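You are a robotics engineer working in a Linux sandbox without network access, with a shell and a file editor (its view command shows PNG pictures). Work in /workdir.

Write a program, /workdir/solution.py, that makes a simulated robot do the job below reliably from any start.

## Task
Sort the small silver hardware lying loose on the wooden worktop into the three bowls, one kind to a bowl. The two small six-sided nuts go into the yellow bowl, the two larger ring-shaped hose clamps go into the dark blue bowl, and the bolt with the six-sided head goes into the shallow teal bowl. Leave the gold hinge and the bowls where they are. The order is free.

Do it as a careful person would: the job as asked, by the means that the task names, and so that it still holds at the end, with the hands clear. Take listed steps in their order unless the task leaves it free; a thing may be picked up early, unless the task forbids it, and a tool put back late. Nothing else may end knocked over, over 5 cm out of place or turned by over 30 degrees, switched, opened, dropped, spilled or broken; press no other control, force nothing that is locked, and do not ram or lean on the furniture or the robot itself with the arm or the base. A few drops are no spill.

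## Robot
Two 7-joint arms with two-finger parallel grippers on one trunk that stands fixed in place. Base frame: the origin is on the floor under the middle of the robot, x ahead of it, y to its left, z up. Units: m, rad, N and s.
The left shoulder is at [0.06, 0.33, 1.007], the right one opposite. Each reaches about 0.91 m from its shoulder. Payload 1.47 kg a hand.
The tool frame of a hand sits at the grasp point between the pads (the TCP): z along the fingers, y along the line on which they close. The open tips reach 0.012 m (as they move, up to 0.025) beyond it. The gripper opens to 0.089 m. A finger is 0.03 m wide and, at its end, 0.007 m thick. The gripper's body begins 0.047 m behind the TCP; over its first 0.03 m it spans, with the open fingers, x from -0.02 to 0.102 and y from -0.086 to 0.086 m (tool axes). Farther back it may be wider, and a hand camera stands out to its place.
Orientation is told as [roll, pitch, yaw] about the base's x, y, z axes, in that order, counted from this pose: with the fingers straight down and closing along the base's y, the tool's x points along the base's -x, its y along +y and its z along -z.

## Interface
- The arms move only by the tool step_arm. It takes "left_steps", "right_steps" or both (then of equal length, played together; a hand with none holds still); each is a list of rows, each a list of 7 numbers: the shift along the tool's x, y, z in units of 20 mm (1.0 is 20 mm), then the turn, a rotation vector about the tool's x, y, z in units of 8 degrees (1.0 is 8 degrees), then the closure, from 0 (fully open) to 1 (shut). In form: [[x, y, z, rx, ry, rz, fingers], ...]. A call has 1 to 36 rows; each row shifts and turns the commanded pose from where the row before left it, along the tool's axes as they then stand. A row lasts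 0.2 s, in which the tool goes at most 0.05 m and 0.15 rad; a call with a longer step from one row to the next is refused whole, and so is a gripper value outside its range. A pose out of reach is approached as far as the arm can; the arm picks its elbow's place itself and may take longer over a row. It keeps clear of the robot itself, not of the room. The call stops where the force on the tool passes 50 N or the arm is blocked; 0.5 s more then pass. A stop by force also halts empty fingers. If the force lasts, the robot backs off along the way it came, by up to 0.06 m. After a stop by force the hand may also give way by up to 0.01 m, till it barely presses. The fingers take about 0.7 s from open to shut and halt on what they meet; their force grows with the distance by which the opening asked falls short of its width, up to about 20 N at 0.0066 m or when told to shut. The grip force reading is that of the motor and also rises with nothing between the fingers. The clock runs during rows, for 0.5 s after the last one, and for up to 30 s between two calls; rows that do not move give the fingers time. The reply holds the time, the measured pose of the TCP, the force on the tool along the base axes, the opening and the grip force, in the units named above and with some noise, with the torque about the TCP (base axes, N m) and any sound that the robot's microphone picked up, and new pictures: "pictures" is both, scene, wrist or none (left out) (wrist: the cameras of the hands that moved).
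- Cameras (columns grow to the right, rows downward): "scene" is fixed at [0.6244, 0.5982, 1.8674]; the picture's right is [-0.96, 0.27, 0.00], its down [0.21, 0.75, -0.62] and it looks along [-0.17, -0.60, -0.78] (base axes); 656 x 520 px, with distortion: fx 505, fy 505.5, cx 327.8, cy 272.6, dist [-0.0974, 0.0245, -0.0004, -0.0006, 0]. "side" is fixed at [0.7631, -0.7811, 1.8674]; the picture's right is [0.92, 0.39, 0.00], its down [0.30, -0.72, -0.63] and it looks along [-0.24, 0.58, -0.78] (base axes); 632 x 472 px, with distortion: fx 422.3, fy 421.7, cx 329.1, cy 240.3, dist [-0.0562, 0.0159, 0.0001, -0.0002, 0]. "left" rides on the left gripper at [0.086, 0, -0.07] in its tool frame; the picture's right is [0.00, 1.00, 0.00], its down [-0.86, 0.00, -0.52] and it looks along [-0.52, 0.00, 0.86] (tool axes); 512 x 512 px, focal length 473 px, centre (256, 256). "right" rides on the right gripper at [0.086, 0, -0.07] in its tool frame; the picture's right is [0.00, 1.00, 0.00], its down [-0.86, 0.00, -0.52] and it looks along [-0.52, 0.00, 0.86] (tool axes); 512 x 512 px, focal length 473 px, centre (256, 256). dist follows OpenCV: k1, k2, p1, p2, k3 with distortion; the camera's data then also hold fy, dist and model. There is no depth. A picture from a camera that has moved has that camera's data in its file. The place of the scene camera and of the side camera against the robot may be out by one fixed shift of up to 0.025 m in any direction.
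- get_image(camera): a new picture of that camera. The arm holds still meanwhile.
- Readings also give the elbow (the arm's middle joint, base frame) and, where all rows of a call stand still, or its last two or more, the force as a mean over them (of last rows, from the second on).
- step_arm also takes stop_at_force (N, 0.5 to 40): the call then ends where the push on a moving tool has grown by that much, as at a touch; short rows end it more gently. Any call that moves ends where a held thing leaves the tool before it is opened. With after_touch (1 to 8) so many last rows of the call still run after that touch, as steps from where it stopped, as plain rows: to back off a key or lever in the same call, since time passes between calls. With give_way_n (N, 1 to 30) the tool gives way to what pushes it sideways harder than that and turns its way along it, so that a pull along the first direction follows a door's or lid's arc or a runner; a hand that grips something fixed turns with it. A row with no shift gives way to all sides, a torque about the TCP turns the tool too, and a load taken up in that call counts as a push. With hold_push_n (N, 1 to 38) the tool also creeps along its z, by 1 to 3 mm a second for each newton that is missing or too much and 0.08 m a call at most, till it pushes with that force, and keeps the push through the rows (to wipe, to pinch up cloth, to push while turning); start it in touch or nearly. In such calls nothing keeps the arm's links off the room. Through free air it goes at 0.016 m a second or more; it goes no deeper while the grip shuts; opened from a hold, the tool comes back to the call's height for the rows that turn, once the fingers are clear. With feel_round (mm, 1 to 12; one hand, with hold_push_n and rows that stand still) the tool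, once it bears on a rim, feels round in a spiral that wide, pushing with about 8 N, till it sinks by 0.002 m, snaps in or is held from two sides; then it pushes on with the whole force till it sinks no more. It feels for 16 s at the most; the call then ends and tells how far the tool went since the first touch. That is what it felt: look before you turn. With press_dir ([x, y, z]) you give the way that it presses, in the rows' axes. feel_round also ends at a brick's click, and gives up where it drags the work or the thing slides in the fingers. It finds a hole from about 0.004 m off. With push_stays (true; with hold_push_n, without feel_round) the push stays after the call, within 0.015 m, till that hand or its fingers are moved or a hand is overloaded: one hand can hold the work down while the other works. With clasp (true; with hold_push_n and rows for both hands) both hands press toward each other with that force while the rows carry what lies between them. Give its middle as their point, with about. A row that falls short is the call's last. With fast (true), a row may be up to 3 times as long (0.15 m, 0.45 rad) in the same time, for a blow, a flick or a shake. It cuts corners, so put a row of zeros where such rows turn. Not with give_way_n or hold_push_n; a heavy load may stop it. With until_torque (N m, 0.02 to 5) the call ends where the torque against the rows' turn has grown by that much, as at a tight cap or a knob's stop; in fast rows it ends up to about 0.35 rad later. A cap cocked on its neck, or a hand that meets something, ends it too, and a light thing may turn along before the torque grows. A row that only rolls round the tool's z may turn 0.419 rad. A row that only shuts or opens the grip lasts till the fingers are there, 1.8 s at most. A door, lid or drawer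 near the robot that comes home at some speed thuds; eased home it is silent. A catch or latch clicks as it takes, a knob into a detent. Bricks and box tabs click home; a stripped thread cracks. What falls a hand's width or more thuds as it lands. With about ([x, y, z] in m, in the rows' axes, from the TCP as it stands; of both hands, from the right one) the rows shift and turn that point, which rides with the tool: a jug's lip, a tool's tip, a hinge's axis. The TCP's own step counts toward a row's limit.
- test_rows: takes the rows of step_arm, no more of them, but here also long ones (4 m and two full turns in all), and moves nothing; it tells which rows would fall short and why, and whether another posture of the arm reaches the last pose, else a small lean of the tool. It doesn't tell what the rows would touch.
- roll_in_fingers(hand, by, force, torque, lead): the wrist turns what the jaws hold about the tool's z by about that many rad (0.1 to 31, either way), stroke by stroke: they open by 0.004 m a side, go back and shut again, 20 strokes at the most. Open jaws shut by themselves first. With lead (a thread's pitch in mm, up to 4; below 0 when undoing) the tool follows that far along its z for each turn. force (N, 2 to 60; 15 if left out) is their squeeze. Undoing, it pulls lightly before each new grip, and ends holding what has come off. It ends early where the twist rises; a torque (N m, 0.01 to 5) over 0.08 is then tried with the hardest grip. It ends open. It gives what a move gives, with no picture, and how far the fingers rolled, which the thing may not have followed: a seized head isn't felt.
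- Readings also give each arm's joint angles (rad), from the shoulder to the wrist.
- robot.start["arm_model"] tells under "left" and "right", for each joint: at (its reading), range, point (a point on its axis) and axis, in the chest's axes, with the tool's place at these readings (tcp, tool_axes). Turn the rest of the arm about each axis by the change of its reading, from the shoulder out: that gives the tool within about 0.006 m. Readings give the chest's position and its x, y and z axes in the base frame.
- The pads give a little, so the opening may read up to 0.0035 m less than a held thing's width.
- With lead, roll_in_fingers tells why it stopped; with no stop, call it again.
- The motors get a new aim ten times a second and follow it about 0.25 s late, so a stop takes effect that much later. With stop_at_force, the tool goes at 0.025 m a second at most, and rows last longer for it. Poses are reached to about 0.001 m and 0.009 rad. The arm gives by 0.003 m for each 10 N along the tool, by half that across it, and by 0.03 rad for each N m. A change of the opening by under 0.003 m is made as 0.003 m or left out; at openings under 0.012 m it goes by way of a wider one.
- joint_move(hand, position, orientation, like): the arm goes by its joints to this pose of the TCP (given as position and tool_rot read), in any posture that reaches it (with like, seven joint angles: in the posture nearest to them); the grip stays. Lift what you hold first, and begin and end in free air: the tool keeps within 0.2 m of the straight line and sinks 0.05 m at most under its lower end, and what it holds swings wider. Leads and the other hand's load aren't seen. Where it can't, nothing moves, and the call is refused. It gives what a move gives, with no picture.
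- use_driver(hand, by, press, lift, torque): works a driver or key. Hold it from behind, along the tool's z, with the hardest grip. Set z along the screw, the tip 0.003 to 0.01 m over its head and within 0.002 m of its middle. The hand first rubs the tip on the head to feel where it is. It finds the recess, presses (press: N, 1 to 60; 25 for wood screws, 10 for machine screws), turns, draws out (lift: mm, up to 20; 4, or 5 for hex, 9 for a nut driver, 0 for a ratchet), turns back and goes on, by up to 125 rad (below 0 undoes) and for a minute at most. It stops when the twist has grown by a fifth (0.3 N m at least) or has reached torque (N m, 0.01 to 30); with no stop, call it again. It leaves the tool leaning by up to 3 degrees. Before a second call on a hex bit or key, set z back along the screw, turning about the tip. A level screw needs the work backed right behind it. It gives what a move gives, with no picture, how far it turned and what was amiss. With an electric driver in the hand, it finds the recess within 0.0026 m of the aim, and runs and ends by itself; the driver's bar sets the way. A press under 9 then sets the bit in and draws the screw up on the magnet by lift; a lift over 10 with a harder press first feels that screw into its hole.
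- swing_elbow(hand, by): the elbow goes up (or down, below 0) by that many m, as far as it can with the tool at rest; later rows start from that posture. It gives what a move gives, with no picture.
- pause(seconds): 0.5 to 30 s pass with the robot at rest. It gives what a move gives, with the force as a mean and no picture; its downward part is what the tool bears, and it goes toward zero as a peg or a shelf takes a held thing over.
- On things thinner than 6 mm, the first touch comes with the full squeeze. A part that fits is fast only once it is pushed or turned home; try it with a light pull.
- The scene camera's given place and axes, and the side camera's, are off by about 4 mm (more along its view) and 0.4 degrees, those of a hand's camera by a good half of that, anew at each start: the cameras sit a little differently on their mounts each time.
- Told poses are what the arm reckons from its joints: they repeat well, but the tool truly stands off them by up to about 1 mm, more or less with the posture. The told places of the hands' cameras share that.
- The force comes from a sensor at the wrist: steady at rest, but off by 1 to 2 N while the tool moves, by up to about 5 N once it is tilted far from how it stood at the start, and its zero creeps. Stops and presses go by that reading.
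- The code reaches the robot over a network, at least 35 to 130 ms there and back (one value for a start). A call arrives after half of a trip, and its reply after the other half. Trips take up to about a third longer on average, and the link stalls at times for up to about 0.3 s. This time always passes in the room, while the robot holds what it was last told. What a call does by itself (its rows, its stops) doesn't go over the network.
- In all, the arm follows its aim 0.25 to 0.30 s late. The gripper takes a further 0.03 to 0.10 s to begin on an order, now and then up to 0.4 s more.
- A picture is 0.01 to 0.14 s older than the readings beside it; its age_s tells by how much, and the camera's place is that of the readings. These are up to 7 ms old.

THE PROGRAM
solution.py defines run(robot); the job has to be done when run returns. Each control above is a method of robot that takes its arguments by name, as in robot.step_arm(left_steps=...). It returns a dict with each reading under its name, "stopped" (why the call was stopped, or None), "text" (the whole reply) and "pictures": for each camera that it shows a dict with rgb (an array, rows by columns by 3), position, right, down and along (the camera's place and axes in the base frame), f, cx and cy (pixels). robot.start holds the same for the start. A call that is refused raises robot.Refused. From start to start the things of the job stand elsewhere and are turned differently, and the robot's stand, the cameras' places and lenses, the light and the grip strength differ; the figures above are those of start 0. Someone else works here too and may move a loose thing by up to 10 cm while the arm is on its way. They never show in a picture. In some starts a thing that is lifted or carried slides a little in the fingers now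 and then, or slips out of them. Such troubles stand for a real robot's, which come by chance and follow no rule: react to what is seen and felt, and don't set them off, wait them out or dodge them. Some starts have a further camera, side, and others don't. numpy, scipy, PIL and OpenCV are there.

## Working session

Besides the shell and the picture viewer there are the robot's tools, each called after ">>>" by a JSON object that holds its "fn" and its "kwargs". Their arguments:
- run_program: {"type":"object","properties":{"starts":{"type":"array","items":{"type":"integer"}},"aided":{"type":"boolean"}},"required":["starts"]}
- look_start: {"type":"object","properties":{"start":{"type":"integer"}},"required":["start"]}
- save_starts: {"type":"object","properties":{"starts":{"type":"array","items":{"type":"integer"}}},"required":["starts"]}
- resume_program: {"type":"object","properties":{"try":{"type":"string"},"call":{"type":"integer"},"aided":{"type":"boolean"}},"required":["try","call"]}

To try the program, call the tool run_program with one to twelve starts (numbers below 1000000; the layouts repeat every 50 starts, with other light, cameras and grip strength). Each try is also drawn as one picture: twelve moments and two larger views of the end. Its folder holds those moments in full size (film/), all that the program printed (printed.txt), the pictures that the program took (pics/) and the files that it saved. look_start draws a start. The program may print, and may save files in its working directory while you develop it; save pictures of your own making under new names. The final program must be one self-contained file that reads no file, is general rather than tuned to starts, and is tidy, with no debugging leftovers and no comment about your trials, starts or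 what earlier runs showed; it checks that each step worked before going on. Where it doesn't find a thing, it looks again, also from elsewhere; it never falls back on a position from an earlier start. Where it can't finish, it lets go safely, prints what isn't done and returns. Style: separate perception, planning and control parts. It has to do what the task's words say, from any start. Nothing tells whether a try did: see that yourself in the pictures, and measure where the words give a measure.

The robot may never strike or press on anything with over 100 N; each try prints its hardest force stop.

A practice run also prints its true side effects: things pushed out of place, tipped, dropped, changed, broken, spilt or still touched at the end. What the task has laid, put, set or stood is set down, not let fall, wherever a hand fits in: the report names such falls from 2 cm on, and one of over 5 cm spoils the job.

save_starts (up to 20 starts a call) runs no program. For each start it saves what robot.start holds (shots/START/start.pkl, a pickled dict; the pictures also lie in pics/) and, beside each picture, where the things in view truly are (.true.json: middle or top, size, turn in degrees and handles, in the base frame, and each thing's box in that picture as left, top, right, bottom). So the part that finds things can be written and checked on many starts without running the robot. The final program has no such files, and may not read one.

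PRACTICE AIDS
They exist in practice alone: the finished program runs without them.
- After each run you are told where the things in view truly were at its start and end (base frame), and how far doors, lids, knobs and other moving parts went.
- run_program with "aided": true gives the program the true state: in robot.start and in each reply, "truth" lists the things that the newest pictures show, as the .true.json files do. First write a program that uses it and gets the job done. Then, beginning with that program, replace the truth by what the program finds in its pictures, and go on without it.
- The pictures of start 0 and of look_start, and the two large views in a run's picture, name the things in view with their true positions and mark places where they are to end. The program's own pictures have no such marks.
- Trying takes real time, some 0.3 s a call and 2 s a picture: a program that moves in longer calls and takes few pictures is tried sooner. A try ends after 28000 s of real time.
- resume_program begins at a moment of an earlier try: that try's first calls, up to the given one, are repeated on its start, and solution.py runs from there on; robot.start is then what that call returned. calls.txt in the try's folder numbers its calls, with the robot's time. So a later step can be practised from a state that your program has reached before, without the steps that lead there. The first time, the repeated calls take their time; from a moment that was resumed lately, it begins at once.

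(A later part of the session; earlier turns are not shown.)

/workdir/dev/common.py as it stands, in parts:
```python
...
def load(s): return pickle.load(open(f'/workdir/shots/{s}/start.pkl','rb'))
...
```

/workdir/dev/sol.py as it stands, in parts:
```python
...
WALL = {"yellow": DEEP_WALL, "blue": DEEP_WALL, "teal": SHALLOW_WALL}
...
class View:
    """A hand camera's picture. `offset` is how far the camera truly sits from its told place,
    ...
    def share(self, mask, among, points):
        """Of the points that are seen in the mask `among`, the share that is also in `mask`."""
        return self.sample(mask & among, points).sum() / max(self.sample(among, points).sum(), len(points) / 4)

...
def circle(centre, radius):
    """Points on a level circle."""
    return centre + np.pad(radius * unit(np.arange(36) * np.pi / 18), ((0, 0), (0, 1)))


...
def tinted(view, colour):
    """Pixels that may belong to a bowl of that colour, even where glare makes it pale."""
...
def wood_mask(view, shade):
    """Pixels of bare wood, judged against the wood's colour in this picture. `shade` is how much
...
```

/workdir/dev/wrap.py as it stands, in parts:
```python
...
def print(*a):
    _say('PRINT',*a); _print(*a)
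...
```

```bash
cd /workdir/dev; cat src/40_plan.py src/50_control.py
```

```text
# =====================================================================================
# Planning
# =====================================================================================

@dataclass
class Visit:
    """A place where the hand comes down: it looks from `hover` and opens or shuts at `pose`."""
    pose: Pose
    hover: Pose
    opening: float
    width: float
    cost: float
    spot: np.ndarray

    def resembles(self, other):
        return np.linalg.norm(self.hover.at - other.hover.at) < 0.015 and abs(self.hover.spin - other.hover.spin) < 0.3


def fingertips(opening):
    corners = box_corners(finger_boxes(opening)[0])
    return np.vstack([corners, corners * [1, -1, 1]])


def depth_below(axes, points):
    """How far the lowest of some points of the tool frame lies below the TCP."""
    return -(points @ axes[2]).min()


def pinch_point(axes, width, height):
    """The middle of as much of the pads as a part of that height covers, in the tool frame."""
    x, back = np.meshgrid(np.linspace(-PAD_HALF_WIDTH, PAD_HALF_WIDTH, 31), np.linspace(0.0, 0.03, 31))
    pad = np.column_stack([x.ravel(), np.zeros(x.size), tip_reach(width) - back.ravel()])
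    heights = pad @ axes[2]
    return pad[heights < heights.min() + height - TIP_GAP].mean(axis=0)


def cheapest(options, evaluate):
    """The best result over (cost, ...) options, where evaluating can only add to the cost."""
    best = None
    for option in sorted(options, key=lambda option: option[0]):
        if best and option[0] >= best.cost:
            break
        result = evaluate(*option)
        if result and (not best or result.cost < best.cost):
            best = result
    return best


class Planner:
    """Plans for one arm among the things of the world, leaving out the part that it is to take."""

    def __init__(self, shoulder, world, target=None):
        self.shoulder, self.world = shoulder, world
        self.parts = np.vstack([np.zeros((0, 3))] + [part.points() for part in world.parts if part is not target])
        self.solid = np.vstack([self.parts] + [wall_points(colour, centre, world.table, inset)
                                               for colour, centre in world.bowls.items() for inset in (0, BOWL_THICKNESS)])

    # ---- reach and room

    def azimuth(self, point):
        return bearing(point[:2] - self.shoulder[:2])

    def wrist(self, pose):
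        back, axis = pose.point([0.0, 0.0, -WRIST_BACK]), pose.axes[:, 2]
        inward = self.shoulder - back
        return back + WRIST_ASIDE * direction(inward - (inward @ axis) * axis)

    def reaches(self, pose):
        return 0.3 < np.linalg.norm(self.wrist(pose) - self.shoulder) < UPPER_ARM + FOREARM - 0.01

    def within_reach(self, pose):
        """The pose, leaning outward as much more as the arm needs; None if that does not help."""
        outward = unit(self.azimuth(pose.at))
        leaning = (Pose(pose.at, pose.lean + extra * outward, pose.spin) for extra in np.arange(0.0, 1.2, 0.02))
        return next((p for p in leaning if self.reaches(p) and np.linalg.norm(p.lean) < MOST_LEAN), None)

    def links(self, pose):
        """The axes of the wrist and of the forearm, with the elbow up."""
        wrist = self.wrist(pose)
        span = np.linalg.norm(wrist - self.shoulder)
        line = (wrist - self.shoulder) / span
        along = (span ** 2 + UPPER_ARM ** 2 - FOREARM ** 2) / (2 * span)
        rise = np.sqrt(max(UPPER_ARM ** 2 - along ** 2, 0.0)) * direction(UP - line[2] * line)
        chain = [pose.point([0, 0, -0.19]), pose.point([0, 0, -WRIST_BACK]), wrist, self.shoulder + along * line + 0.8 * rise]
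        return list(zip(chain, chain[1:]))

    def room(self, points, poses, opening):
        """The least distance between some points and the hand and arm at these poses."""
        boxes = np.vstack([BODY_BOXES, finger_boxes(opening)])
        least = 0.05
        for pose in poses:
            local = pose.local(points[np.linalg.norm(points - pose.at, axis=1) < 0.22])
            local[:, 1] = np.abs(local[:, 1])
            outside = np.maximum(np.maximum(boxes[:, None, 0] - local, local - boxes[:, None, 1]), 0.0)
            least = np.linalg.norm(outside, axis=2).min(initial=least)
            for a, b in self.links(pose):
                high = points[points[:, 2] > min(a[2], b[2]) - LINK_RADIUS - least]
                least = (off_segment(high, a, b) - LINK_RADIUS).min(initial=least)
        return least

    def risk(self, poses, opening):
        """A cost for passing close to things. Bowls and parts must not be touched; the map of
        the clutter errs on the large side, so entering it is only a last resort."""
        solid = self.room(self.solid, poses, opening)
        if solid < 0.003:
            return np.inf
        clutter = self.room(self.world.clutter, poses, opening)
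        return 50 * max(0.015 - solid, 0.0) + 30 * max(0.02 - clutter, 0.0) + 3 * (clutter < 0.003)

    def blindness(self, pose, point):
        """A cost for things that stand close to the camera's line of sight to a point."""
        things = np.vstack([self.solid, self.world.clutter])
        things = things[things[:, 2] > point[2] + 0.02]
        return 20 * (0.03 - off_segment(things, pose.point(CAMERA_AT), point).min(initial=0.03))

    # ---- places

    def visit(self, cost, pose, opening, width, spot):
        """Complete a pose at the worktop with a way down to it, or None where there is none."""
        if not self.reaches(pose):
            return None
        body = np.vstack([box_corners(box) for box in BODY_BOXES])
        hover = self.within_reach(pose.shifted(0.035 * UP - 0.05 * pose.axes[:, 2]))
        if not hover or pose.at[2] - depth_below(pose.axes, body) < spot[2] + 0.012:
            return None
        cost += self.risk([pose], opening)
        if np.isfinite(cost):
            cost += 0.5 * self.risk(pose.toward(hover, 0.02, 0.2), opening) + self.blindness(hover, spot)
        return Visit(pose, hover, opening, width, cost, spot) if np.isfinite(cost) else None

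    def grasp(self, part, failed_spins, spin_now=None):
        """The best way to take a part, or None. It favours the present spin and shuns failed ones."""
        azimuth = self.azimuth(part.at)
        if apart(part.at, self.shoulder) > MOST_REACH:
            return None

        def options():
            for grip, flip, skew in product(part.shape.grips, (0, np.pi), (0, 0.2, -0.2, 0.35, -0.35)):
                turn = wrap(part.yaw + np.radians(grip.degrees - 90) + flip + skew - azimuth)
                if abs(turn) < MOST_TURN:
                    spin = azimuth + turn
                    cost = grip.cost + 2 * abs(skew) + 0.1 * abs(turn)
                    cost += 0.0 if spin_now is None else 0.4 * min(abs(spin - spin_now), 0.5)
                    cost += sum(0.6 * (abs(spin - failed) < 0.25) for failed in failed_spins)
                    for pitch, roll, slide, play in product(np.arange(-6, 15) * 0.075, (0, 0.15, -0.15),
                                                            (0, 0.008, -0.008), (0.018, 0.010)):
                        extra = abs(pitch) + 3 * abs(roll) + 50 * abs(slide) + 50 * (0.018 - play)
                        yield cost + extra, grip, spin, pitch, roll, slide, play

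        def evaluate(cost, grip, spin, pitch, roll, slide, play):
            lean = pitch * unit(spin) + roll * unit(spin + np.pi / 2)
            axes = tool_axes(lean, spin)
            at = part.at[:2] + grip.x * unit(part.yaw) + slide * unit(spin)
            at = at - (axes @ pinch_point(axes, grip.width, part.shape.height))[:2]
            z = part.at[2] + TIP_GAP + depth_below(axes, fingertips(grip.width))
            return self.visit(cost, Pose([*at, z], lean, spin), grip.width + play, grip.width, part.at)

        return cheapest(options(), evaluate)

    def release(self, spots, part, grasp):
        """The best way to set a gripped part down on one of some (cost, spot)s, or None."""
        load = grasp.pose.local(part.points())
        lowest = np.vstack([load, fingertips(grasp.width)])

        def options():
            for pitch in np.arange(14) * 0.075:
                tilt = np.arccos(np.clip(tool_axes([pitch, 0.0], 0.0)[2] @ grasp.pose.axes[2], -1, 1))
                for (cost, spot), turn in product(spots, (0, 0.4, -0.4, 0.9, -0.9)):
                    if apart(spot, self.shoulder) < MOST_REACH:
                        spin = self.azimuth(spot) + turn
                        yield cost + 0.3 * pitch + 0.7 * tilt + 0.3 * abs(turn), spot, pitch * unit(spin), spin

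        def evaluate(cost, spot, lean, spin):
            axes = tool_axes(lean, spin)
            pose = Pose([*(spot - axes @ load.mean(axis=0))[:2], spot[2] + depth_below(axes, lowest)], lean, spin)
            gap = apart(pose.point(load)[:, None], self.parts[apart(self.parts, spot) < 0.06]).min(initial=0.02)
            if gap < 0.005:
                return None
            return self.visit(cost + 50 * (0.02 - gap), pose, grasp.width + RELEASE_PLAY, grasp.width, spot)

        return cheapest(options(), evaluate)

    def spots_in(self, colour, leave_room):
        """Spots on a bowl's floor with their costs: its middle, or beside it to leave room."""
        floor, best = WALL[colour][0][0] - 0.032, 0.033 if leave_room else 0.0
        rings = [(r, polygon(r, 12 if r else 1)) for r in np.arange(0.0, floor + 0.001, 0.011)]
        spots = [(20 * abs(r - best), np.append(self.world.bowls[colour] + offset, self.world.level(colour)))
                 for r, ring in rings for offset in ring]
        return [(cost, spot) for cost, spot in spots if apart(self.parts, spot).min(initial=1.0) > 0.02]

    def spots_on_worktop(self, near, within):
        """Free spots on the worktop with their costs, best no farther than `within` from a point."""
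        spots = level_grid(np.arange(self.world.front + 0.06, 0.85, 0.03), np.arange(-0.6, 0.61, 0.03),
                           self.world.table).reshape(-1, 3)
        for colour, centre in self.world.bowls.items():
            spots = spots[apart(spots, centre) > WALL[colour][-1][0]]
        things = np.vstack([self.solid, self.world.clutter])
        free = [(apart(things, spot).min(), spot) for spot in spots if apart(spot, near) < within + 0.2]
        return [(4 * max(apart(spot, near) - within, 0.0) + 20 * max(0.08 - room, 0.0), spot)
                for room, spot in free if room > 0.04]

    def viewpoint(self, point, distance):
        """A pose from which the camera looks at a point, as steeply as the arm can; or None."""
        azimuth = self.azimuth(point)
        for pitch in np.arange(0.5, MOST_LEAN, 0.05):
            axes = tool_axes(pitch * unit(azimuth), azimuth)
            pose = Pose(point - axes @ (CAMERA_AT + distance * CAMERA_AXES[2]), pitch * unit(azimuth), azimuth)
            if self.reaches(pose) and self.risk([pose], FULL_OPENING) < 0.3:
                return pose
        return None

    # ---- routes

    def route(self, start, goal, opening):
        """Poses up from the start, across as low as is clear, and down to the goal."""
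        def over(height):
            corners = [start] + [p.shifted(max(height - p.at[2], 0.0) * UP) for p in (start, goal)] + [goal]
            poses = [p for a, b in zip(corners, corners[1:]) for p in a.toward(b, 0.025, 0.12)]
            return [self.within_reach(pose) or pose for pose in poses[:-1]] + [goal]

        def room(poses):
            return min(self.room(things, poses, opening) for things in (self.solid, self.world.clutter))

        enough = min(room([start, goal]), 0.025) - 0.002
        routes = [over(self.world.table + height) for height in (TRAVEL_HEIGHT, 0.17, 0.22, 0.3)]
        return max(routes, key=lambda poses: min(room(poses), enough))


def survey_poses(row, column):
    """Where both hands hold their cameras for one pair of pictures of the worktop."""
    x, z, pitch = row
    axes = tool_axes([pitch, 0.0], 0.0)
    return {hand: Pose(np.array([x, y, z]) - axes @ CAMERA_AT, [pitch, 0.0], 0.0) for hand, y in zip(HANDS, column)}


def rest_pose(shoulder):
    """High over the front of the worktop, out of the other arm's way."""
    at = np.array([0.42, np.sign(shoulder[1]) * 0.5, 1.27])
    azimuth = bearing(at - shoulder)
    return Pose(at, 0.3 * unit(azimuth), azimuth)


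# =====================================================================================
# Control
# =====================================================================================

class Mishap(Exception):
    """A step did not work out."""


class Arm:
    """One arm with its gripper and camera. `readings` is shared by both arms."""

    def __init__(self, robot, readings, hand):
        self.robot, self.readings, self.hand = robot, readings, hand
        self.shoulder = np.add(readings["chest position"], readings["arm_model"][hand]["point"][0])
        self.camera_offset = np.zeros(3)
        self.closure = 0.0

    def read(self, name):
        return np.array(self.readings[f"{self.hand}_{name}"])

    def pose(self):
        """The measured pose, with its spin counted through the turns that the last joint has made."""
        axes = Rotation.from_euler("xyz", self.read("tool_rot")).as_matrix() @ np.diag([-1.0, 1.0, -1.0])
        pose = Pose.from_axes(self.read("position"), axes)
        wound = bearing(pose.at - self.shoulder) + np.sign(self.shoulder[1]) * self.read("joint angles")[6]
        return Pose(pose.at, pose.lean, wound + wrap(pose.spin - wound))

    def holds(self):
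        return self.closure == 1.0 and self.read("width") > 0.005

    def check_load(self):
        if not self.holds():
            raise Mishap(f"the part slipped out of the {self.hand} hand")

    def rows(self, poses, step):
        rows, last = [], self.pose()
        for goal in poses:
            for pose in last.toward(goal, step, 0.14):
                turn = Rotation.from_matrix(last.axes.T @ pose.axes).as_rotvec()
                rows.append([*map(float, last.local(pose.at) / 0.02), *map(float, turn / np.radians(8)), self.closure])
                last = pose
        return rows

    def call(self, control, **arguments):
        try:
            reply = getattr(self.robot, control)(**arguments)
        except self.robot.Refused as refusal:
            raise Mishap(f"{control} was refused ({refusal})") from refusal
        self.readings.update(reply)
        return reply

    def play(self, steps, **options):
        """Send rows ({hand: rows}) in as many calls as they need; returns why they stopped, or None."""
        for first in range(0, len(steps[self.hand]), 36):
            reply = self.call("step_arm", **{f"{hand}_steps": rows[first:first + 36] for hand, rows in steps.items()},
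                              **options)
            if reply["stopped"]:
                return reply["stopped"]
        return None

    def move(self, poses, step=0.04):
        loaded = self.holds()
        stopped = self.play({self.hand: self.rows(poses, step)})
        if loaded:
            self.check_load()
        if stopped or np.linalg.norm(self.pose().at - poses[-1].at) > 0.012:
            raise Mishap(f"the {self.hand} arm did not get there ({stopped or 'it fell short'})")

    def creep(self, pose, step=0.005):
        """Go slowly to a pose, but stop at a touch; tells whether it stopped."""
        return bool(self.play({self.hand: self.rows([pose], step)}, stop_at_force=TOUCH_FORCE))

    def touch_down(self, pose):
        """Go gently to a pose and on straight down until the hand touches. Returns how far above
        the pose that was, or None without a touch."""
        if self.creep(pose.shifted(0.005 * UP)) or self.creep(pose.shifted(-0.01 * UP), 0.0012):
            return self.pose().at[2] - pose.at[2]
        return None

    def let_go(self):
        """Ease off the surface, and open a little."""
        self.play({self.hand: self.rows([self.pose().shifted(0.001 * UP)], 0.01)})
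        self.set_fingers(self.read("width") + RELEASE_PLAY)

    def unload(self):
        """Lower the load straight down onto whatever is there, let go and come back."""
        above = self.pose()
        self.creep(above.shifted(-0.4 * UP), 0.004)
        self.let_go()
        self.move([above], 0.015)

    def twisted(self, limit):
        """Whether the upper arm has wound round so far that its joints may soon meet their stops."""
        return abs(self.read("joint angles")[2]) > limit

    def untwist(self):
        """Bring the joints back to the plain elbow-up posture; the tool must be in free air."""
        if self.twisted(0.3):
            first = float(-np.sign(self.shoulder[1]) * bearing(self.pose().at - self.shoulder))
            with suppress(Mishap):
                self.call("joint_move", hand=self.hand, position=self.read("position").tolist(),
                          orientation=self.read("tool_rot").tolist(), like=[first, -0.4, 0, 1.6, 0, 1.6, 0])

    def aim_fingers(self, opening):
        """Set the opening that the fingers take with the next move."""
        self.closure = float(np.clip(1.0 - opening / FULL_OPENING, 0.0, 1.0))

    def set_fingers(self, opening):
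        self.aim_fingers(opening)
        self.play({self.hand: [[0.0] * 6 + [self.closure]] * 2})

    def picture(self):
        return self.call("get_image", camera=self.hand)["pictures"][self.hand]

    def look(self):
        return View(self.picture(), self.camera_offset, float(self.read("width")), self.holds())


def move_together(arms, poses):
    """Move both arms at once, each in a straight line to its pose ({hand: pose})."""
    steps = {arm.hand: arm.rows([poses[arm.hand]], 0.04) for arm in arms}
    length = max(map(len, steps.values()))
    for arm in arms:
        steps[arm.hand] += [[0.0] * 6 + [arm.closure]] * (length - len(steps[arm.hand]))
    stopped = arms[0].play(steps)
    if stopped:
        raise Mishap(f"the arms did not get there ({stopped})")
```

```bash
cd /workdir/dev; cat src/60_task.py; cat wrap.py; cat lg.py; cat v4.py; ls ../runs | tail -30
```

```text
# =====================================================================================
# Task
# =====================================================================================

class Job:
    def __init__(self, robot):
        readings = dict(robot.start)
        self.arms = [Arm(robot, readings, hand) for hand in HANDS]
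        self.world = None
        self.busy = None        # the arm that is away from its rest
        self.failures = []      # (part, spin) of the grasps that came to nothing

    def sort(self):
        """Survey, sort what was found and check the bowls; again, from elsewhere, while any is missing."""
        for turn in range(ROUNDS):
            with retrying():
                self.survey(*SURVEYS[turn % len(SURVEYS)], LYING + STANDING if turn else LYING)
                moves = 0
                while moves < MOVES and (move := self.choose()):
                    moves += 1
                    with retrying():
                        self.bring(*move)
                if moves:
                    self.check_bowls()
                if not self.missing():
                    return

    def missing(self):
        """How many parts of each kind have not been seen in their bowl."""
        done = [part.kind for part in self.world.likeliest() if part.done] if self.world else []
        return {kind: count - done.count(kind) for kind, count in COUNT.items() if done.count(kind) < count}

    # ---- looking

    def survey(self, rows, columns, shapes):
        """Picture the whole worktop with both hands and build the world anew."""
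        self.rest()
        for arm in self.arms:
            arm.aim_fingers(FULL_OPENING)
        rests = {arm.hand: rest_pose(arm.shoulder) for arm in self.arms}
        move_together(self.arms, rests)
        for arm in self.arms:
            arm.untwist()
        pictures = {arm: [] for arm in self.arms}
        for index, row in enumerate(rows):
            for column in columns[::-1 if index % 2 else 1]:
                move_together(self.arms, survey_poses(row, column))
                for arm in self.arms:
                    pictures[arm].append(arm.picture())
        move_together(self.arms, rests)
        views = []
        for arm in self.arms:
            arm.untwist()
            opening = float(arm.read("width"))
            arm.camera_offset = camera_offset(pictures[arm], opening)
            views += [View(picture, arm.camera_offset, opening) for picture in pictures[arm]]
        self.world = World.from_survey(views, shapes)
        if not self.world:
            raise Mishap("no bowl is in sight")

    def look_at(self, arm, point, distance):
        """Look at a place from above, if the arm can."""
        pose = self.planner(arm).viewpoint(np.append(point[:2], self.world.table), distance)
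        if pose:
            if not arm.holds():
                arm.aim_fingers(FULL_OPENING)
            self.travel(arm, pose)
            self.world.update(arm.look())

    def check_bowls(self):
        """Count what lies in each bowl by a new look into it."""
        for colour, centre in self.world.bowls.items():
            arm = min(self.arms, key=lambda arm: apart(arm.shoulder, centre) - 0.15 * (arm is self.busy))
            self.take_turn(arm)
            self.world.parts = [part for part in self.world.parts if part.bowl != colour]
            self.look_at(arm, centre, 0.3)

    # ---- moving

    def planner(self, arm, target=None):
        return Planner(arm.shoulder, self.world, target)

    def travel(self, arm, goal):
        opening = max(float(arm.read("width")), (1.0 - arm.closure) * FULL_OPENING)
        arm.move(self.planner(arm).route(arm.pose(), goal, opening))

    def rest(self):
        """Take the busy arm back to its rest, with nothing in its hand."""
        if self.busy:
            if self.busy.holds():
                self.busy.unload()
            self.travel(self.busy, rest_pose(self.busy.shoulder))
            self.busy.untwist()
            self.busy = None

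    def take_turn(self, arm):
        """Only one arm works at a time, and it begins with an empty hand and in a good posture."""
        if self.busy is not arm or arm.holds() or arm.twisted(1.4):
            self.rest()
        self.busy = arm

    # ---- choosing

    def failed_spins(self, part):
        return [spin for failed, spin in self.failures if failed.near(part)]

    def grasp_plan(self, arm, part, spin_now=None):
        return self.planner(arm, part).grasp(part, self.failed_spins(part), spin_now)

    def release_plan(self, arm, part, grasp, bowl):
        """How to set a part down in a bowl or, without one, where the other arm can take it."""
        planner = self.planner(arm, part)
        if bowl:
            spots = planner.spots_in(bowl, leave_room=COUNT[part.kind] > 1)
        else:
            spots = planner.spots_on_worktop(next(other for other in self.arms if other is not arm).shoulder, 0.6)
        return planner.release(spots, part, grasp)

    def choose(self):
        """The easiest next move: an arm, a part, its grasp and its bowl (None to pass it on)."""
        moves = []
        for part, arm in product(self.world.likeliest(), self.arms):
            goal, failed = GOAL[part.kind], len(self.failed_spins(part))
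            grasp = not part.done and goal in self.world.bowls and failed < TRIES and self.grasp_plan(arm, part)
            for bowl in (goal, None) if grasp else ():
                release = self.release_plan(arm, part, grasp, bowl)
                if release:
                    cost = grasp.cost + release.cost + (0 if bowl else 2.5) + 0.5 * apart(part.at, arm.shoulder)
                    moves.append((cost + failed + 0.3 * (arm is not self.busy), arm, part, grasp, bowl))
                    break
        return min(moves, key=lambda move: move[0])[1:] if moves else None

    # ---- one part

    def bring(self, arm, part, grasp, bowl):
        """Take one part to its bowl. After a mishap, the hand is emptied and looks around."""
        self.take_turn(arm)
        try:
            part, grasp = self.line_up(arm, part, grasp)
            self.pick(arm, part, grasp)
            self.put(arm, part, grasp, bowl)
        except Mishap:
            self.failures.append((part, grasp.pose.spin))
            if arm.holds():
                with retrying():
                    self.put_back(arm, part, grasp)
            self.look_at(arm, arm.pose().at, 0.36)
            raise

    def sight(self, arm, part):
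        """Look for a part again: the nearest of its kind that is not yet sorted, or None."""
        found = [new for new in self.world.update(arm.look()) if new.kind == part.kind and not new.done]
        return min(found, key=lambda new: apart(new.at, part.at), default=None)

    def line_up(self, arm, part, grasp):
        """Come down toward a part until two looks in a row agree on where it is."""
        confirmed = None
        for _ in range(6):
            arm.aim_fingers(grasp.opening)
            self.travel(arm, grasp.hover)
            seen = self.sight(arm, part)
            if not seen or not seen.near(part):
                self.world.forget(part)
            if not seen:
                raise Mishap(f"the {part.kind} is not where it was")
            part, former = seen, grasp
            grasp = self.grasp_plan(arm, part, former.pose.spin)
            if not grasp:
                raise Mishap(f"the {part.kind} cannot be taken with the {arm.hand} hand")
            if grasp.resembles(former):
                arm.aim_fingers(grasp.opening)
                arm.move([grasp.hover])
                if part.agrees(confirmed):
                    return part, grasp
                arm.creep(grasp.pose.shifted(0.4 * (grasp.hover.at - grasp.pose.at)))
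                if part.agrees(self.sight(arm, part)):
                    return part, grasp
                confirmed = part
                arm.move([grasp.hover], 0.02)
        raise Mishap(f"the {part.kind} could not be pinned down")

    def pick(self, arm, part, grasp):
        """Feel for the surface beside the part, grip just above it, check the grip and lift."""
        gap = grasp.pose.at[2] - part.at[2] - depth_below(grasp.pose.axes, fingertips(grasp.opening))
        touch = arm.touch_down(grasp.pose.shifted(-gap * UP))
        if touch is None or touch > 0.006:
            arm.move([grasp.hover], 0.02)
            raise Mishap(f"the fingers did not come down beside the {part.kind}")
        arm.move([grasp.pose.shifted(touch * UP)])
        arm.set_fingers(0.0)
        if not arm.holds() or abs(arm.read("width") - grasp.width) > 0.01:
            arm.set_fingers(grasp.opening)
            arm.move([grasp.hover], 0.02)
            raise Mishap(f"the fingers missed the {part.kind}")
        self.world.forget(part)
        arm.move([grasp.hover], 0.015)

    def put(self, arm, part, grasp, bowl):
        """Carry the part over its place, check that place, and set it down there."""
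        for _ in range(5):
            release = self.release_plan(arm, part, grasp, bowl)
            if not release:
                break
            self.travel(arm, release.hover)
            view = arm.look()
            self.world.update(view)
            if self.world.shows(view, bowl, release.spot):
                revised = self.release_plan(arm, part, grasp, bowl)
                if not revised or not revised.resembles(release):
                    continue
                if self.set_down(arm, revised, bowl):
                    arm.set_fingers(0.06)
                    if all(apart(new.at, revised.spot) > 0.03 for new in self.world.update(arm.look())):
                        self.world.parts.append(Part(part.shape, revised.spot, part.yaw, part.score, bowl))
                    return
            self.look_at(arm, release.spot, 0.36)
            arm.check_load()
        raise Mishap(f"there is no good place for the {part.kind}")

    def set_down(self, arm, release, bowl):
        """Lower the load until it touches and, if that is the right surface, let go. Tells whether it did."""
        arm.move([release.hover])
        touch = arm.touch_down(release.pose)
        arrived = arm.holds() and touch is not None and touch < 0.025
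        arrived = arrived and self.world.shows(arm.look(), bowl, release.spot)
        if arrived:
            arm.let_go()
        arm.move([release.hover], 0.015)
        if not arrived:
            arm.check_load()
        return arrived

    def put_back(self, arm, part, grasp):
        """Set the load down on the worktop: on a free spot near by, or else where it came from."""
        planner = self.planner(arm)
        release = planner.release(planner.spots_on_worktop(arm.pose().at, 0.1), part, grasp) or grasp
        self.travel(arm, release.hover)
        arm.touch_down(release.pose)
        arm.let_go()
        arm.move([release.hover], 0.015)


@contextmanager
def retrying():
    """Report a mishap and go on."""
    try:
        yield
    except Mishap as mishap:
        print(f"Mishap: {mishap}.")


def run(robot):
    job = Job(robot)
    job.sort()
    with retrying():
        job.rest()
    missing = job.missing()
    for kind, count in missing.items():
        print(f"Not done: {count} of {COUNT[kind]} {kind}(s) not seen in the {GOAL[kind]} bowl.")
    if not missing:
        print("Done: all parts lie in their bowls.")


# ---------------- development wrapper ----------------
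import pickle as _pk, time as _tm, traceback as _tb, sys as _sys
_LOG=[]; _TXT=[]
def _say(*a):
    _TXT.append(' '.join(str(x) for x in a))
_print=print
def print(*a):
    _say('PRINT',*a); _print(*a)
def _parts(tr):
    return [(t['name'].split()[-1],[round(v,3) for v in t['centre']],t.get('yaw'),t.get('tilt')) for t in tr or [] if t['name'] in ('hex nut','hex bolt','hose clamp','dog bowl','water pan','butt hinge')]
class _Proxy:
    def __init__(s,r): s.r=r; s.start=r.start; s.Refused=r.Refused; s.n=0; s.tr=[]; s.last=dict(r.start)
    def __getattr__(s,name):
        f=getattr(s.r,name)
        def g(**kw):
            s.n+=1
            o=f(**kw); s.last.update(o)
            fr=_sys._getframe(1); st=[]
            while fr: st.append(fr.f_code.co_name); fr=fr.f_back
            st='/'.join(x for x in st[::-1] if x not in ('run','_run','sort','<module>','play','g','main','bring','call','__exit__','_run','_call_with_frames_removed','_run_module_as_main','_run_code','look','picture','move'))[-46:]
            hs=[h for h in HANDS if h+'_steps' in kw or kw.get('camera')==h or kw.get('hand')==h]
            if name=='get_image':
                h=kw['camera']
                _LOG.append(dict(n=s.n,tag=st,cam=h,pic=o['pictures'][h],truth=o.get('truth'),state={k:v for k,v in s.last.items() if k.startswith(('left_','right_'))}))
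                tr=_parts(o.get('truth')); ch=[t for t in tr if t not in s.tr]; s.tr=tr
                if 'survey' not in st or ch: _say(s.n,st,'PIC',ch)
            elif len(hs)==1 or o.get('stopped'):
                h=hs[0]; L=s.last
                _say(s.n,o.get('time_s'),st,h[0],len(kw.get(h+'_steps',[])),'p',L[h+'_position'],'w',L[h+'_width'],'F',L[h+'_force'],'q',np.round(L[h+'_joint angles'],1).tolist(),'ez',L[h+'_elbow'][2],(o.get('stopped') or '').replace('the force on the tool changed by as much as was asked; the commanded pose now lies on the row\'s line, as far along as the tool got','TOUCH'))
            return o
        return g
def _show(ps): return [(p.shape.kind+str((LYING+STANDING).index(p.shape)),np.round(p.at[:2],4).tolist(),round(np.degrees(p.yaw)),round(float(p.score),2),p.bowl) for p in ps]
def _hook(cls,name,after):
    f=getattr(cls,name)
    def g(self,*a,**k):
        t=_tm.process_time(); o=f(self,*a,**k); after(self,a,o,round(_tm.process_time()-t,1)); return o
    setattr(cls,name,g)
def _vis(v): return v and dict(at=np.round(v.pose.at,4).tolist(),lean=np.round(v.pose.lean,2).tolist(),spin=round(float(v.pose.spin),2),op=round(float(v.opening),3),cost=round(float(v.cost),2))
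_hook(World,'update',lambda s,a,o,t:_say('   SEEN',t,_show(o),{c:np.round(b,3).tolist() for c,b in s.bowls.items()}))
_hook(Job,'survey',lambda s,a,o,t:s.world and _say('   SURVEY',t,round(s.world.table,4),round(s.world.front,3),{c:np.round(b,3).tolist() for c,b in s.world.bowls.items()},_show(s.world.parts),[np.round(x.camera_offset,4).tolist() for x in s.arms]))
_hook(Job,'choose',lambda s,a,o,t:_say('   CHOOSE',t,o and (o[0].hand,_show([o[1]]),o[3])))
_hook(Job,'line_up',lambda s,a,o,t:_say('   GRASP',t,_vis(o[1])))
_hook(Job,'release_plan',lambda s,a,o,t:_sys._getframe(2).f_code.co_name!='choose' and _say('   RELEASE',t,_vis(o)))
_hook(Job,'survey',lambda s,a,o,t:_LOG.append(dict(n=-1,tag='survey world',world=s.world and dict(table=s.world.table,front=s.world.front,bowls=dict(s.world.bowls),clutter=s.world.clutter),offsets={x.hand:x.camera_offset for x in s.arms})))
_hook(World,'shows',lambda s,a,o,t:o or _say('   NOT SHOWN',a[1]))
_hook(Arm,'touch_down',lambda s,a,o,t:_say('   TOUCH',o if o is None else round(float(o),4)))
_run=run
def run(robot):
    try: _run(_Proxy(robot))
    except Exception:
        _say(_tb.format_exc()); _print(_tb.format_exc()[-600:])
    open('log.txt','w').write('\n'.join(_TXT)+'\n')
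    _pk.dump(_LOG,open('log.pkl','wb'))
import sys,re
# lg.py run [first last] : short log
L=open(f'/workdir/runs/{sys.argv[1]}/log.txt').read().split('\n'); a,b=(int(sys.argv[2]),int(sys.argv[3])) if len(sys.argv)>3 else (0,9999); n=0; bw=None
full=len(sys.argv)>4
for l in L:
    m=re.match(r'(\d+) ',l)
    if m: n=int(m[1])
    if not a<=n<=b: continue
    if ' PIC ' in l:
        if 'survey' in l and n<40: continue
        print(l[:150] if not l.endswith('[]') else l[:-7]); continue
    if m and not full and not ('stopped' in l and 'TOUCH' not in l) and 'travel' not in l: continue
    if m: l=re.sub(r' F \[.*?\]','',l); l=re.sub(r' ez \S+','',l)
    k=re.search(r" \{'yellow.*?\}",l)
    if k:
        if k[0]==bw: l=l.replace(k[0],'')
        bw=k[0]
    print(l.replace("'","").replace(', ',',')[:260])
from common import *
import sys
# v4.py rundir [first count] : non-survey pictures
L=pickle.load(open(f'/workdir/runs/{sys.argv[1]}/log.pkl','rb'))
if len(sys.argv)>2 and sys.argv[2]=='n': L=[e for e in L if e['n'] in map(int,sys.argv[3:])]
else:
    L=[e for e in L if 'survey' not in e['tag']]
    if len(sys.argv)>2: L=L[int(sys.argv[2]):int(sys.argv[2])+int(sys.argv[3])]
ims=[]
for e in L:
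    im=e['pic']['rgb'].copy(); cv2.putText(im,f"{e['n']} {e['tag'][-30:]}",(5,25),0,.8,(255,255,255),2); ims.append(im)
c=min(len(ims),6 if len(ims)>12 else 4)
sheet(ims,c,'a.png',min(1,1700/512/c))
004_start9
005_start10
005_start11
005_start12
005_start13
005_start14
005_start15
005_start16
005_start17
005_start18
005_start19
006_start0
006_start1
006_start2
006_start3
007_start0
007_start1
007_start2
007_start3
008_start0
009_start0
009_start2
010_start10
010_start3
010_start4
010_start5
010_start6
010_start7
010_start8
010_start9
```

```bash
cd /workdir/dev; python v4.py 010_start10 n 136 139 148 157 166 119; python lg.py 010_start10 100 175
```

```text
101 line_up/sight
   SEEN 0.3 [(nut0,[0.6796,0.3329],-138,0.96,None)] {yellow: [0.533,0.105],blue: [0.53,-0.114],teal: [0.76,-0.004]}
   GRASP 0.7 {at: [0.679,0.3333,0.9669],lean: [0.0,0.0],spin: 0.21,op: 0.037,cost: 0.02}
   TOUCH -0.0005
   RELEASE 1.0 {at: [0.5009,0.1138,0.9709],lean: [0.0,-0.0],spin: -0.46,op: 0.033,cost: 0.27}
107 227.6 put/travel l 14 p [0.5001,0.1144,1.0572] w 0.0192 q [0.1,0.0,0.4,1.7,-0.0,1.4,0.0] 
108 put PIC [('nut', [0.497, 0.115, 1.036], 64.0, 1)]
   SEEN 0.2 [(nut0,[0.5588,0.1287],132,0.8,yellow)]
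   RELEASE 0.8 {at: [0.5009,0.1138,0.9709],lean: [0.0,-0.0],spin: -0.46,op: 0.033,cost: 0.27}
   TOUCH -0.0003
112 put/set_down PIC [('nut', [0.499, 0.115, 0.95], 64.0, 0)]
117 put PIC [('nut', [0.499, 0.115, 0.949], 64.0, 0)]
   SEEN 0.2 [(nut0,[0.5011,0.1161],182,0.82,yellow),(nut0,[0.5585,0.1284],132,0.77,yellow)]
   CHOOSE 6.8 (left,[(clamp1,[0.6842,0.1944],242,0.78,None)],blue)
118 252.1 line_up/travel l 15 p [0.6842,0.1923,1.0517] w 0.054 q [0.2,0.7,0.1,0.8,-0.1,1.6,1.3] 
119 line_up/sight
   SEEN 0.5 [(clamp1,[0.6839,0.1956],-117,0.52,None),(bolt2,[0.7454,0.1097],189,0.31,None)]
122 line_up/sight
   SEEN 0.1 []
124 259.4 line_up/travel l 3 p [0.6831,0.1952,1.0516] w 0.054 q [0.2,0.7,0.1,0.8,-0.1,1.6,1.3] 
125 line_up/sight
   SEEN 0.5 [(clamp1,[0.684,0.1949],-117,0.47,None)]
   GRASP 1.5 {at: [0.6835,0.194,0.9661],lean: [0.0,0.0],spin: 1.11,op: 0.054,cost: 0.13}
   TOUCH -0.0002
   RELEASE 1.8 {at: [0.4995,-0.1227,0.9701],lean: [0.0,0.0],spin: 0.1,op: 0.05,cost: 1.19}
132 277.6 put/travel l 17 p [0.4989,-0.1224,1.0557] w 0.0352 q [0.6,0.6,0.3,0.9,-0.2,1.6,1.0] 
133 put PIC [('clamp', [0.493, -0.123, 1.036], -174.0, 0)]
   SEEN 0.7 [(clamp1,[0.5569,-0.1064],203,0.74,blue)]
   RELEASE 2.5 {at: [0.5076,-0.0919,0.9701],lean: [0.0,-0.0],spin: -0.76,op: 0.05,cost: 1.06}
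   RELEASE 2.0 {at: [0.5076,-0.0919,0.9701],lean: [0.0,-0.0],spin: -0.76,op: 0.05,cost: 1.06}
134 285.7 put/travel l 10 p [0.5079,-0.0917,1.0544] w 0.0352 q [0.5,0.6,0.5,1.0,-0.2,1.6,0.1] 
135 put PIC [('clamp', [0.504, -0.088, 1.035], 137.0, 0)]
   SEEN 0.6 [(clamp1,[0.5571,-0.1075],200,0.72,blue)]
   RELEASE 2.6 {at: [0.5076,-0.0919,0.9701],lean: [0.0,-0.0],spin: -0.76,op: 0.05,cost: 1.04}
   TOUCH -0.0003
139 put/set_down PIC [('clamp', [0.503, -0.089, 0.95], 137.0, 1), ('hinge', [0.79, 0.254, 0.945], -60.0, 0)]
   NOT SHOWN blue
141 300.4 put/look_at/travel l 8 p [0.4871,-0.0726,1.1979] w 0.0352 q [0.2,0.0,0.5,1.5,-0.0,1.1,0.0] 
142 put/look_at PIC [('clamp', [0.49, -0.076, 1.178], 137.0, 29)]
   SEEN 1.1 [(clamp1,[0.5574,-0.1067],205,0.71,blue)]
   RELEASE 2.3 {at: [0.5076,-0.0919,0.9701],lean: [0.0,-0.0],spin: -0.76,op: 0.05,cost: 1.0}
143 306.3 put/travel l 8 p [0.507,-0.0929,1.055] w 0.0352 q [0.5,0.6,0.5,1.1,-0.3,1.6,0.1] 
144 put PIC [('clamp', [0.502, -0.089, 1.036], 137.0, 0)]
   SEEN 0.5 [(clamp1,[0.5573,-0.1072],201,0.7,blue)]
   RELEASE 1.8 {at: [0.5076,-0.0919,0.9701],lean: [0.0,-0.0],spin: -0.76,op: 0.05,cost: 1.03}
   TOUCH -0.0005
148 put/set_down PIC [('clamp', [0.503, -0.087, 0.95], 137.0, 0), ('hinge', [0.79, 0.254, 0.945], -60.0, 0)]
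   NOT SHOWN blue
150 319.9 put/look_at/travel l 8 p [0.4887,-0.0733,1.1986] w 0.0352 q [0.3,0.0,0.5,1.5,-0.0,1.1,0.0] 
151 put/look_at PIC [('clamp', [0.491, -0.076, 1.178], 136.0, 29)]
   SEEN 0.6 [(clamp1,[0.557,-0.1067],204,0.68,blue)]
   RELEASE 1.7 {at: [0.5076,-0.0919,0.9701],lean: [0.0,-0.0],spin: -0.76,op: 0.05,cost: 1.03}
152 324.6 put/travel l 8 p [0.5075,-0.0919,1.0543] w 0.0352 q [0.5,0.6,0.5,1.1,-0.3,1.6,0.1] 
153 put PIC [('clamp', [0.503, -0.088, 1.036], 137.0, 1)]
   SEEN 0.5 [(clamp1,[0.5566,-0.1078],202,0.69,blue)]
   RELEASE 1.7 {at: [0.5076,-0.0919,0.9701],lean: [0.0,-0.0],spin: -0.76,op: 0.05,cost: 1.04}
   TOUCH -0.0003
157 put/set_down PIC [('clamp', [0.503, -0.089, 0.95], 136.0, 1), ('hinge', [0.79, 0.254, 0.945], -60.0, 0)]
   NOT SHOWN blue
159 338.3 put/look_at/travel l 8 p [0.488,-0.0724,1.1978] w 0.0352 q [0.3,0.0,0.5,1.5,-0.0,1.1,0.0] 
160 put/look_at PIC [('clamp', [0.491, -0.076, 1.178], 137.0, 29)]
   SEEN 0.8 [(clamp1,[0.5571,-0.1067],202,0.62,blue)]
   RELEASE 2.1 {at: [0.5076,-0.0919,0.9701],lean: [0.0,-0.0],spin: -0.76,op: 0.05,cost: 1.05}
161 343.7 put/travel l 8 p [0.5065,-0.0922,1.0552] w 0.0352 q [0.5,0.6,0.5,1.0,-0.2,1.6,0.1] 
162 put PIC [('clamp', [0.502, -0.088, 1.036], 137.0, 0)]
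   SEEN 0.4 [(clamp1,[0.5568,-0.1074],200,0.71,blue)]
   RELEASE 1.7 {at: [0.5076,-0.0919,0.9701],lean: [0.0,-0.0],spin: -0.76,op: 0.05,cost: 1.06}
   TOUCH -0.0005
166 put/set_down PIC [('clamp', [0.503, -0.088, 0.95], 137.0, 0), ('hinge', [0.79, 0.254, 0.945], -60.0, 0)]
   NOT SHOWN blue
168 357.4 put/look_at/travel l 8 p [0.4875,-0.073,1.198] w 0.0352 q [0.3,0.0,0.5,1.5,-0.0,1.1,0.0] 
169 put/look_at PIC [('clamp', [0.49, -0.076, 1.178], 137.0, 29)]
   SEEN 0.6 [(clamp1,[0.5578,-0.1072],198,0.65,blue)]
170 361.4 put_back/travel l 12 p [0.4396,-0.2617,1.0533] w 0.0352 q [0.7,0.8,0.6,0.8,-0.3,1.4,-0.3] 
   TOUCH 0.0007
```

View /workdir/dev/a.png

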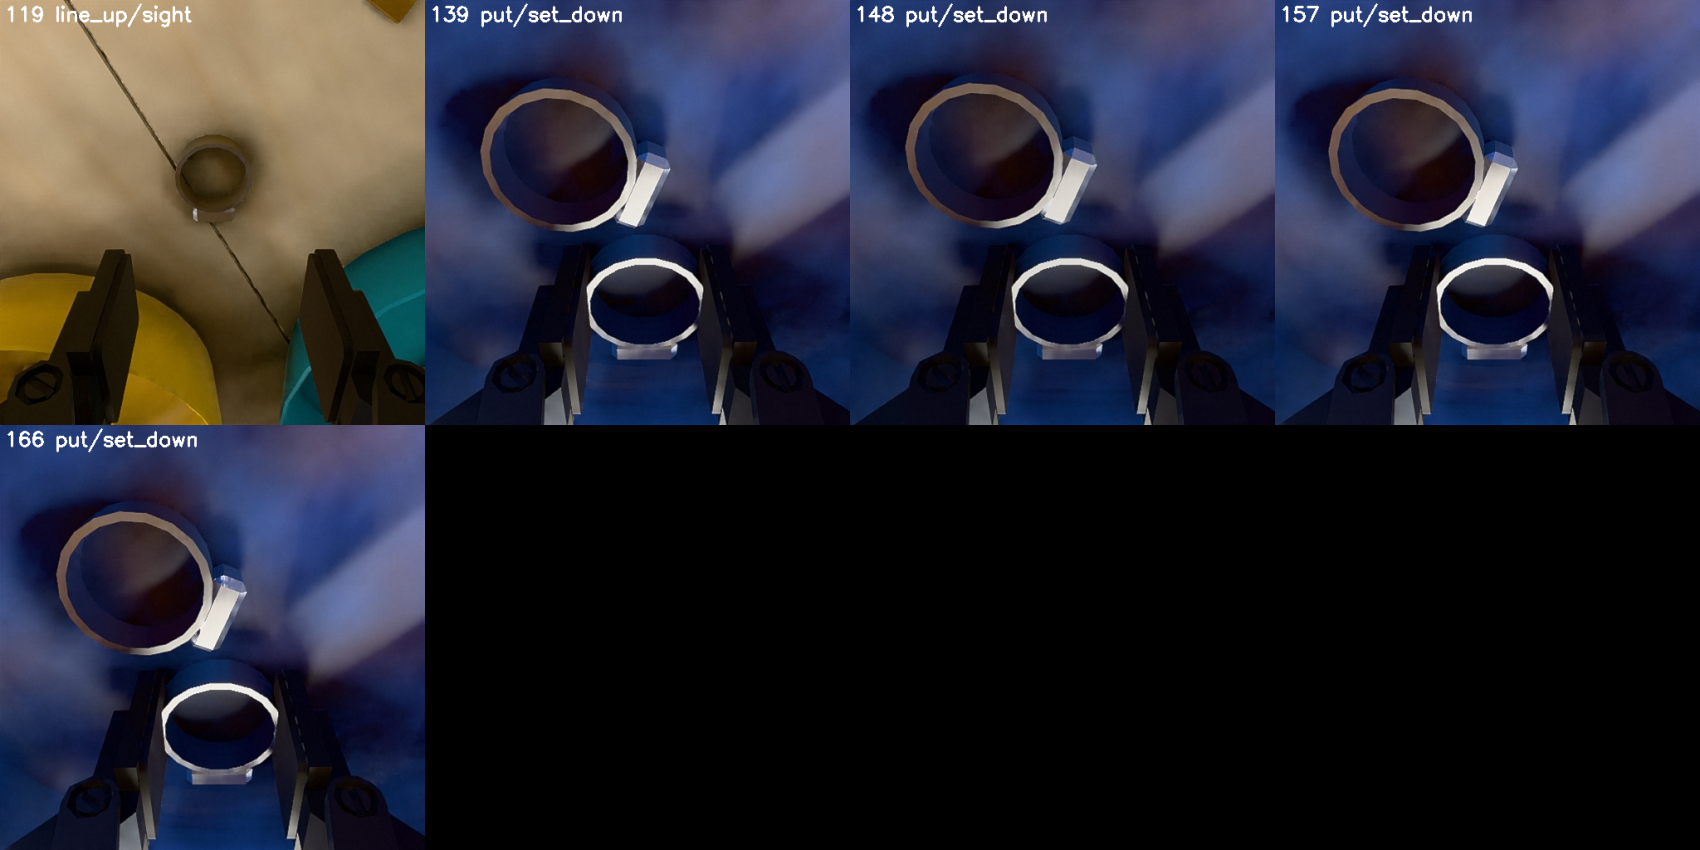

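```bash
cd /workdir/dev; cat common.py | head -30; cat > t9.py <<'E'
from common import *
import glob,sol
from sol import *
for r in sorted(glob.glob('/workdir/runs/010_*'))+sorted(glob.glob('/workdir/runs/007_*')):
    L=pickle.load(open(r+'/log.pkl','rb')); out=[]
    for e in L:
        if e['tag'] in('put/set_down',):
            h=e['cam']; v=View(e['pic'],np.zeros(3),e['state'][h+'_width'],True)
            spot=np.array(e['state'][h+'_position']); spot[2]=0.944
            pts=np.vstack([circle(spot,q) for q in (0.02,0.03,0.04,0.05,0.06)])
            s={c:v.share(tinted(v,c),v.open,pts) for c in WALL}; s['w']=v.share(wood_mask(v,1.3),v.open,pts)
            c=max(s,key=s.get); out.append('%d %s %.2f/%.2f'%(e['n'],c[0],s[c],(tinted(v,c)&v.open).sum()/v.open.sum() if c!='w' else 0))
    print(r[-11:],' | '.join(out))
E
python t9.py; grep -n "PRINT" ../runs/010_*/log.txt | cut -c9-200
```

```text
import pickle, json, glob, os, numpy as np, cv2
def load(s): return pickle.load(open(f'/workdir/shots/{s}/start.pkl','rb'))
def truth(s):
    T={}
    for f in glob.glob(f'/workdir/shots/{s}/pics/*.true.json'):
        for t in json.load(open(f))['things']:
            T[(t['name'],tuple(t['centre']))]=t
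    return list(T.values())
def sheet(ims,cols,name,scale=1.0):
    h=max(i.shape[0] for i in ims); w=max(i.shape[1] for i in ims)
    rows=(len(ims)+cols-1)//cols
    S=np.zeros((rows*h,cols*w,3),np.uint8)
    for k,i in enumerate(ims):
        S[k//cols*h:k//cols*h+i.shape[0],k%cols*w:k%cols*w+i.shape[1]]=i
    if scale!=1: S=cv2.resize(S,None,fx=scale,fy=scale,interpolation=cv2.INTER_AREA if scale<1 else cv2.INTER_CUBIC)
    cv2.imwrite(name,S[...,::-1])
def proj(pic,P):
    d=np.asarray(P,float)-pic['position']; z=d@pic['along']
    return np.stack([pic['cx']+pic['f']*(d@pic['right'])/z,pic['cy']+pic['f']*(d@pic['down'])/z],-1)
def rectify(pic,o,a,b,ra,rb,res):
    A,B=np.meshgrid(np.arange(*ra,res),np.arange(*rb,res))
    uv=proj(pic,np.array(o)+A[...,None]*np.array(a)+B[...,None]*np.array(b)).astype(np.float32)
    return cv2.remap(pic['rgb'],uv[...,0],uv[...,1],cv2.INTER_CUBIC)
def ex(s):
    return pickle.load(open(glob.glob(f'/workdir/runs/00[45]_start{s}/log.pkl')[0],'rb'))
010_start10 48 y 0.93/0.60 | 69 t 1.00/1.00 | 90 b 1.00/0.90 | 112 y 1.00/0.99 | 139 b 0.89/0.94 | 148 b 0.91/0.94 | 157 b 0.94/0.95 | 166 b 0.91/0.94 | 194 b 0.96/0.95
/010_start3 48 y 1.00/1.00 | 77 b 1.00/0.91 | 99 y 1.00/0.88 | 120 b 1.00/0.70 | 142 t 1.00/1.00
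/010_start4 48 y 0.94/0.61 | 73 b 1.00/0.75 | 94 t 1.00/1.00 | 116 y 1.00/1.00 | 149 b 0.91/0.90 | 158 b 0.89/0.90 | 167 b 0.89/0.89 | 176 b 0.91/0.88 | 185 b 0.89/0.89 | 211 b 0.91/0.93 | 219 b 0.87/0.91 | 228 b 0.87/0.91 | 237 b 0.87/0.90 | 246 b 0.87/0.91 | 274 b 0.98/0.91 | 283 b 0.93/0.91 | 292 b 0.92/0.92
/010_start5 47 y 0.98/0.69 | 69 y 0.98/0.98 | 102 b 0.84/0.93 | 111 b 0.87/0.92 | 120 b 0.87/0.93 | 129 b 0.87/0.94 | 138 b 0.87/0.93 | 165 b 0.87/0.94 | 174 b 0.87/0.95 | 183 b 0.87/0.94 | 192 b 0.87/0.94 | 201 b 0.87/0.94 | 229 t 1.00/1.00 | 250 b 1.00/0.64 | 258 b 1.00/0.68 | 266 b 1.00/0.72 | 287 b 0.99/0.92
/010_start6 47 y 1.00/0.67 | 68 b 1.00/0.87 | 90 y 1.00/1.00 | 113 b 1.00/0.90 | 122 b 1.00/0.89 | 131 b 1.00/0.87 | 140 b 1.00/0.86 | 180 t 1.00/1.00 | 213 b 0.95/0.96
/010_start7 47 y 1.00/0.95 | 68 b 1.00/0.88 | 89 y 0.98/0.99 | 130 b 0.94/0.96 | 151 t 1.00/1.00
/010_start8 47 y 1.00/0.88 | 68 b 1.00/1.00 | 90 y 1.00/1.00 | 112 t 1.00/1.00 | 135 b 1.00/0.53 | 144 b 1.00/0.53 | 153 b 1.00/0.52 | 162 b 1.00/0.54 | 171 b 0.98/0.52 | 198 b 1.00/0.55 | 207 b 0.96/0.51 | 216 b 1.00/0.52 | 225 b 0.96/0.50 | 234 b 1.00/0.52 | 262 b 0.89/0.74 | 271 b 0.93/0.75 | 280 b 0.91/0.76 | 289 b 0.93/0.76 | 298 b 0.89/0.75 | 333 b 1.00/0.70 | 342 b 1.00/0.71
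/010_start9 47 y 1.00/1.00 | 69 y 1.00/0.90 | 90 b 0.90/0.52 | 128 b 0.94/0.97 | 137 b 0.93/0.97 | 146 b 0.93/0.97 | 212 t 1.00/1.00
/007_start0 45 y 0.97/0.63 | 66 b 1.00/0.77 | 75 b 1.00/0.77 | 84 b 1.00/0.76 | 92 b 1.00/0.81 | 113 t 1.00/1.00 | 135 y 1.00/1.00 | 156 b 0.92/0.94
/007_start1 55 y 0.94/0.62 | 76 t 1.00/1.00 | 97 b 1.00/0.83 | 119 y 1.00/1.00 | 152 b 1.00/0.81
/007_start2 51 y 1.00/0.73 | 72 t 1.00/1.00 | 93 b 1.00/0.71 | 114 y 0.99/0.96 | 136 b 1.00/0.72
/007_start3 45 y 1.00/1.00 | 67 y 1.00/0.88 | 89 b 0.98/0.77 | 153 b 1.00/0.85
010_start10/log.txt:228:PRINT Mishap: there is no good place for the clamp.
010_start10/log.txt:272:PRINT Done: all parts lie in their bowls.
010_start3/log.txt:187:PRINT Done: all parts lie in their bowls.
010_start4/log.txt:159:PRINT Mishap: the part slipped out of the left hand.
010_start4/log.txt:259:PRINT Mishap: there is no good place for the clamp.
010_start4/log.txt:358:PRINT Mishap: there is no good place for the clamp.
010_start4/log.txt:436:PRINT Done: all parts lie in their bowls.
010_start5/log.txt:88:PRINT Mishap: the part slipped out of the left hand.
010_start5/log.txt:189:PRINT Mishap: there is no good place for the clamp.
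010_start5/log.txt:290:PRINT Mishap: there is no good place for the clamp.
010_start5/log.txt:429:PRINT Done: all parts lie in their bowls.
010_start6/log.txt:190:PRINT Mishap: there is no good place for the clamp.
010_start6/log.txt:211:PRINT Mishap: the part slipped out of the right hand.
010_start6/log.txt:261:PRINT Mishap: the part slipped out of the right hand.
010_start6/log.txt:320:PRINT Not done: 1 of 2 clamp(s) not seen in the blue bowl.
010_start7/log.txt:126:PRINT Mishap: the part slipped out of the right hand.
010_start7/log.txt:130:PRINT Mishap: the right arm did not get there (stopped in row 6 (right hand): the held thing left the tool; the commanded pose is now the measured one).
010_start7/log.txt:203:PRINT Done: all parts lie in their bowls.
010_start8/log.txt:235:PRINT Mishap: there is no good place for the clamp.
010_start8/log.txt:336:PRINT Mishap: there is no good place for the clamp.
010_start8/log.txt:438:PRINT Mishap: there is no good place for the clamp.
010_start8/log.txt:511:PRINT Done: all parts lie in their bowls.
010_start9/log.txt:125:PRINT Mishap: the part slipped out of the right hand.
010_start9/log.txt:244:PRINT Done: all parts lie in their bowls.
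```

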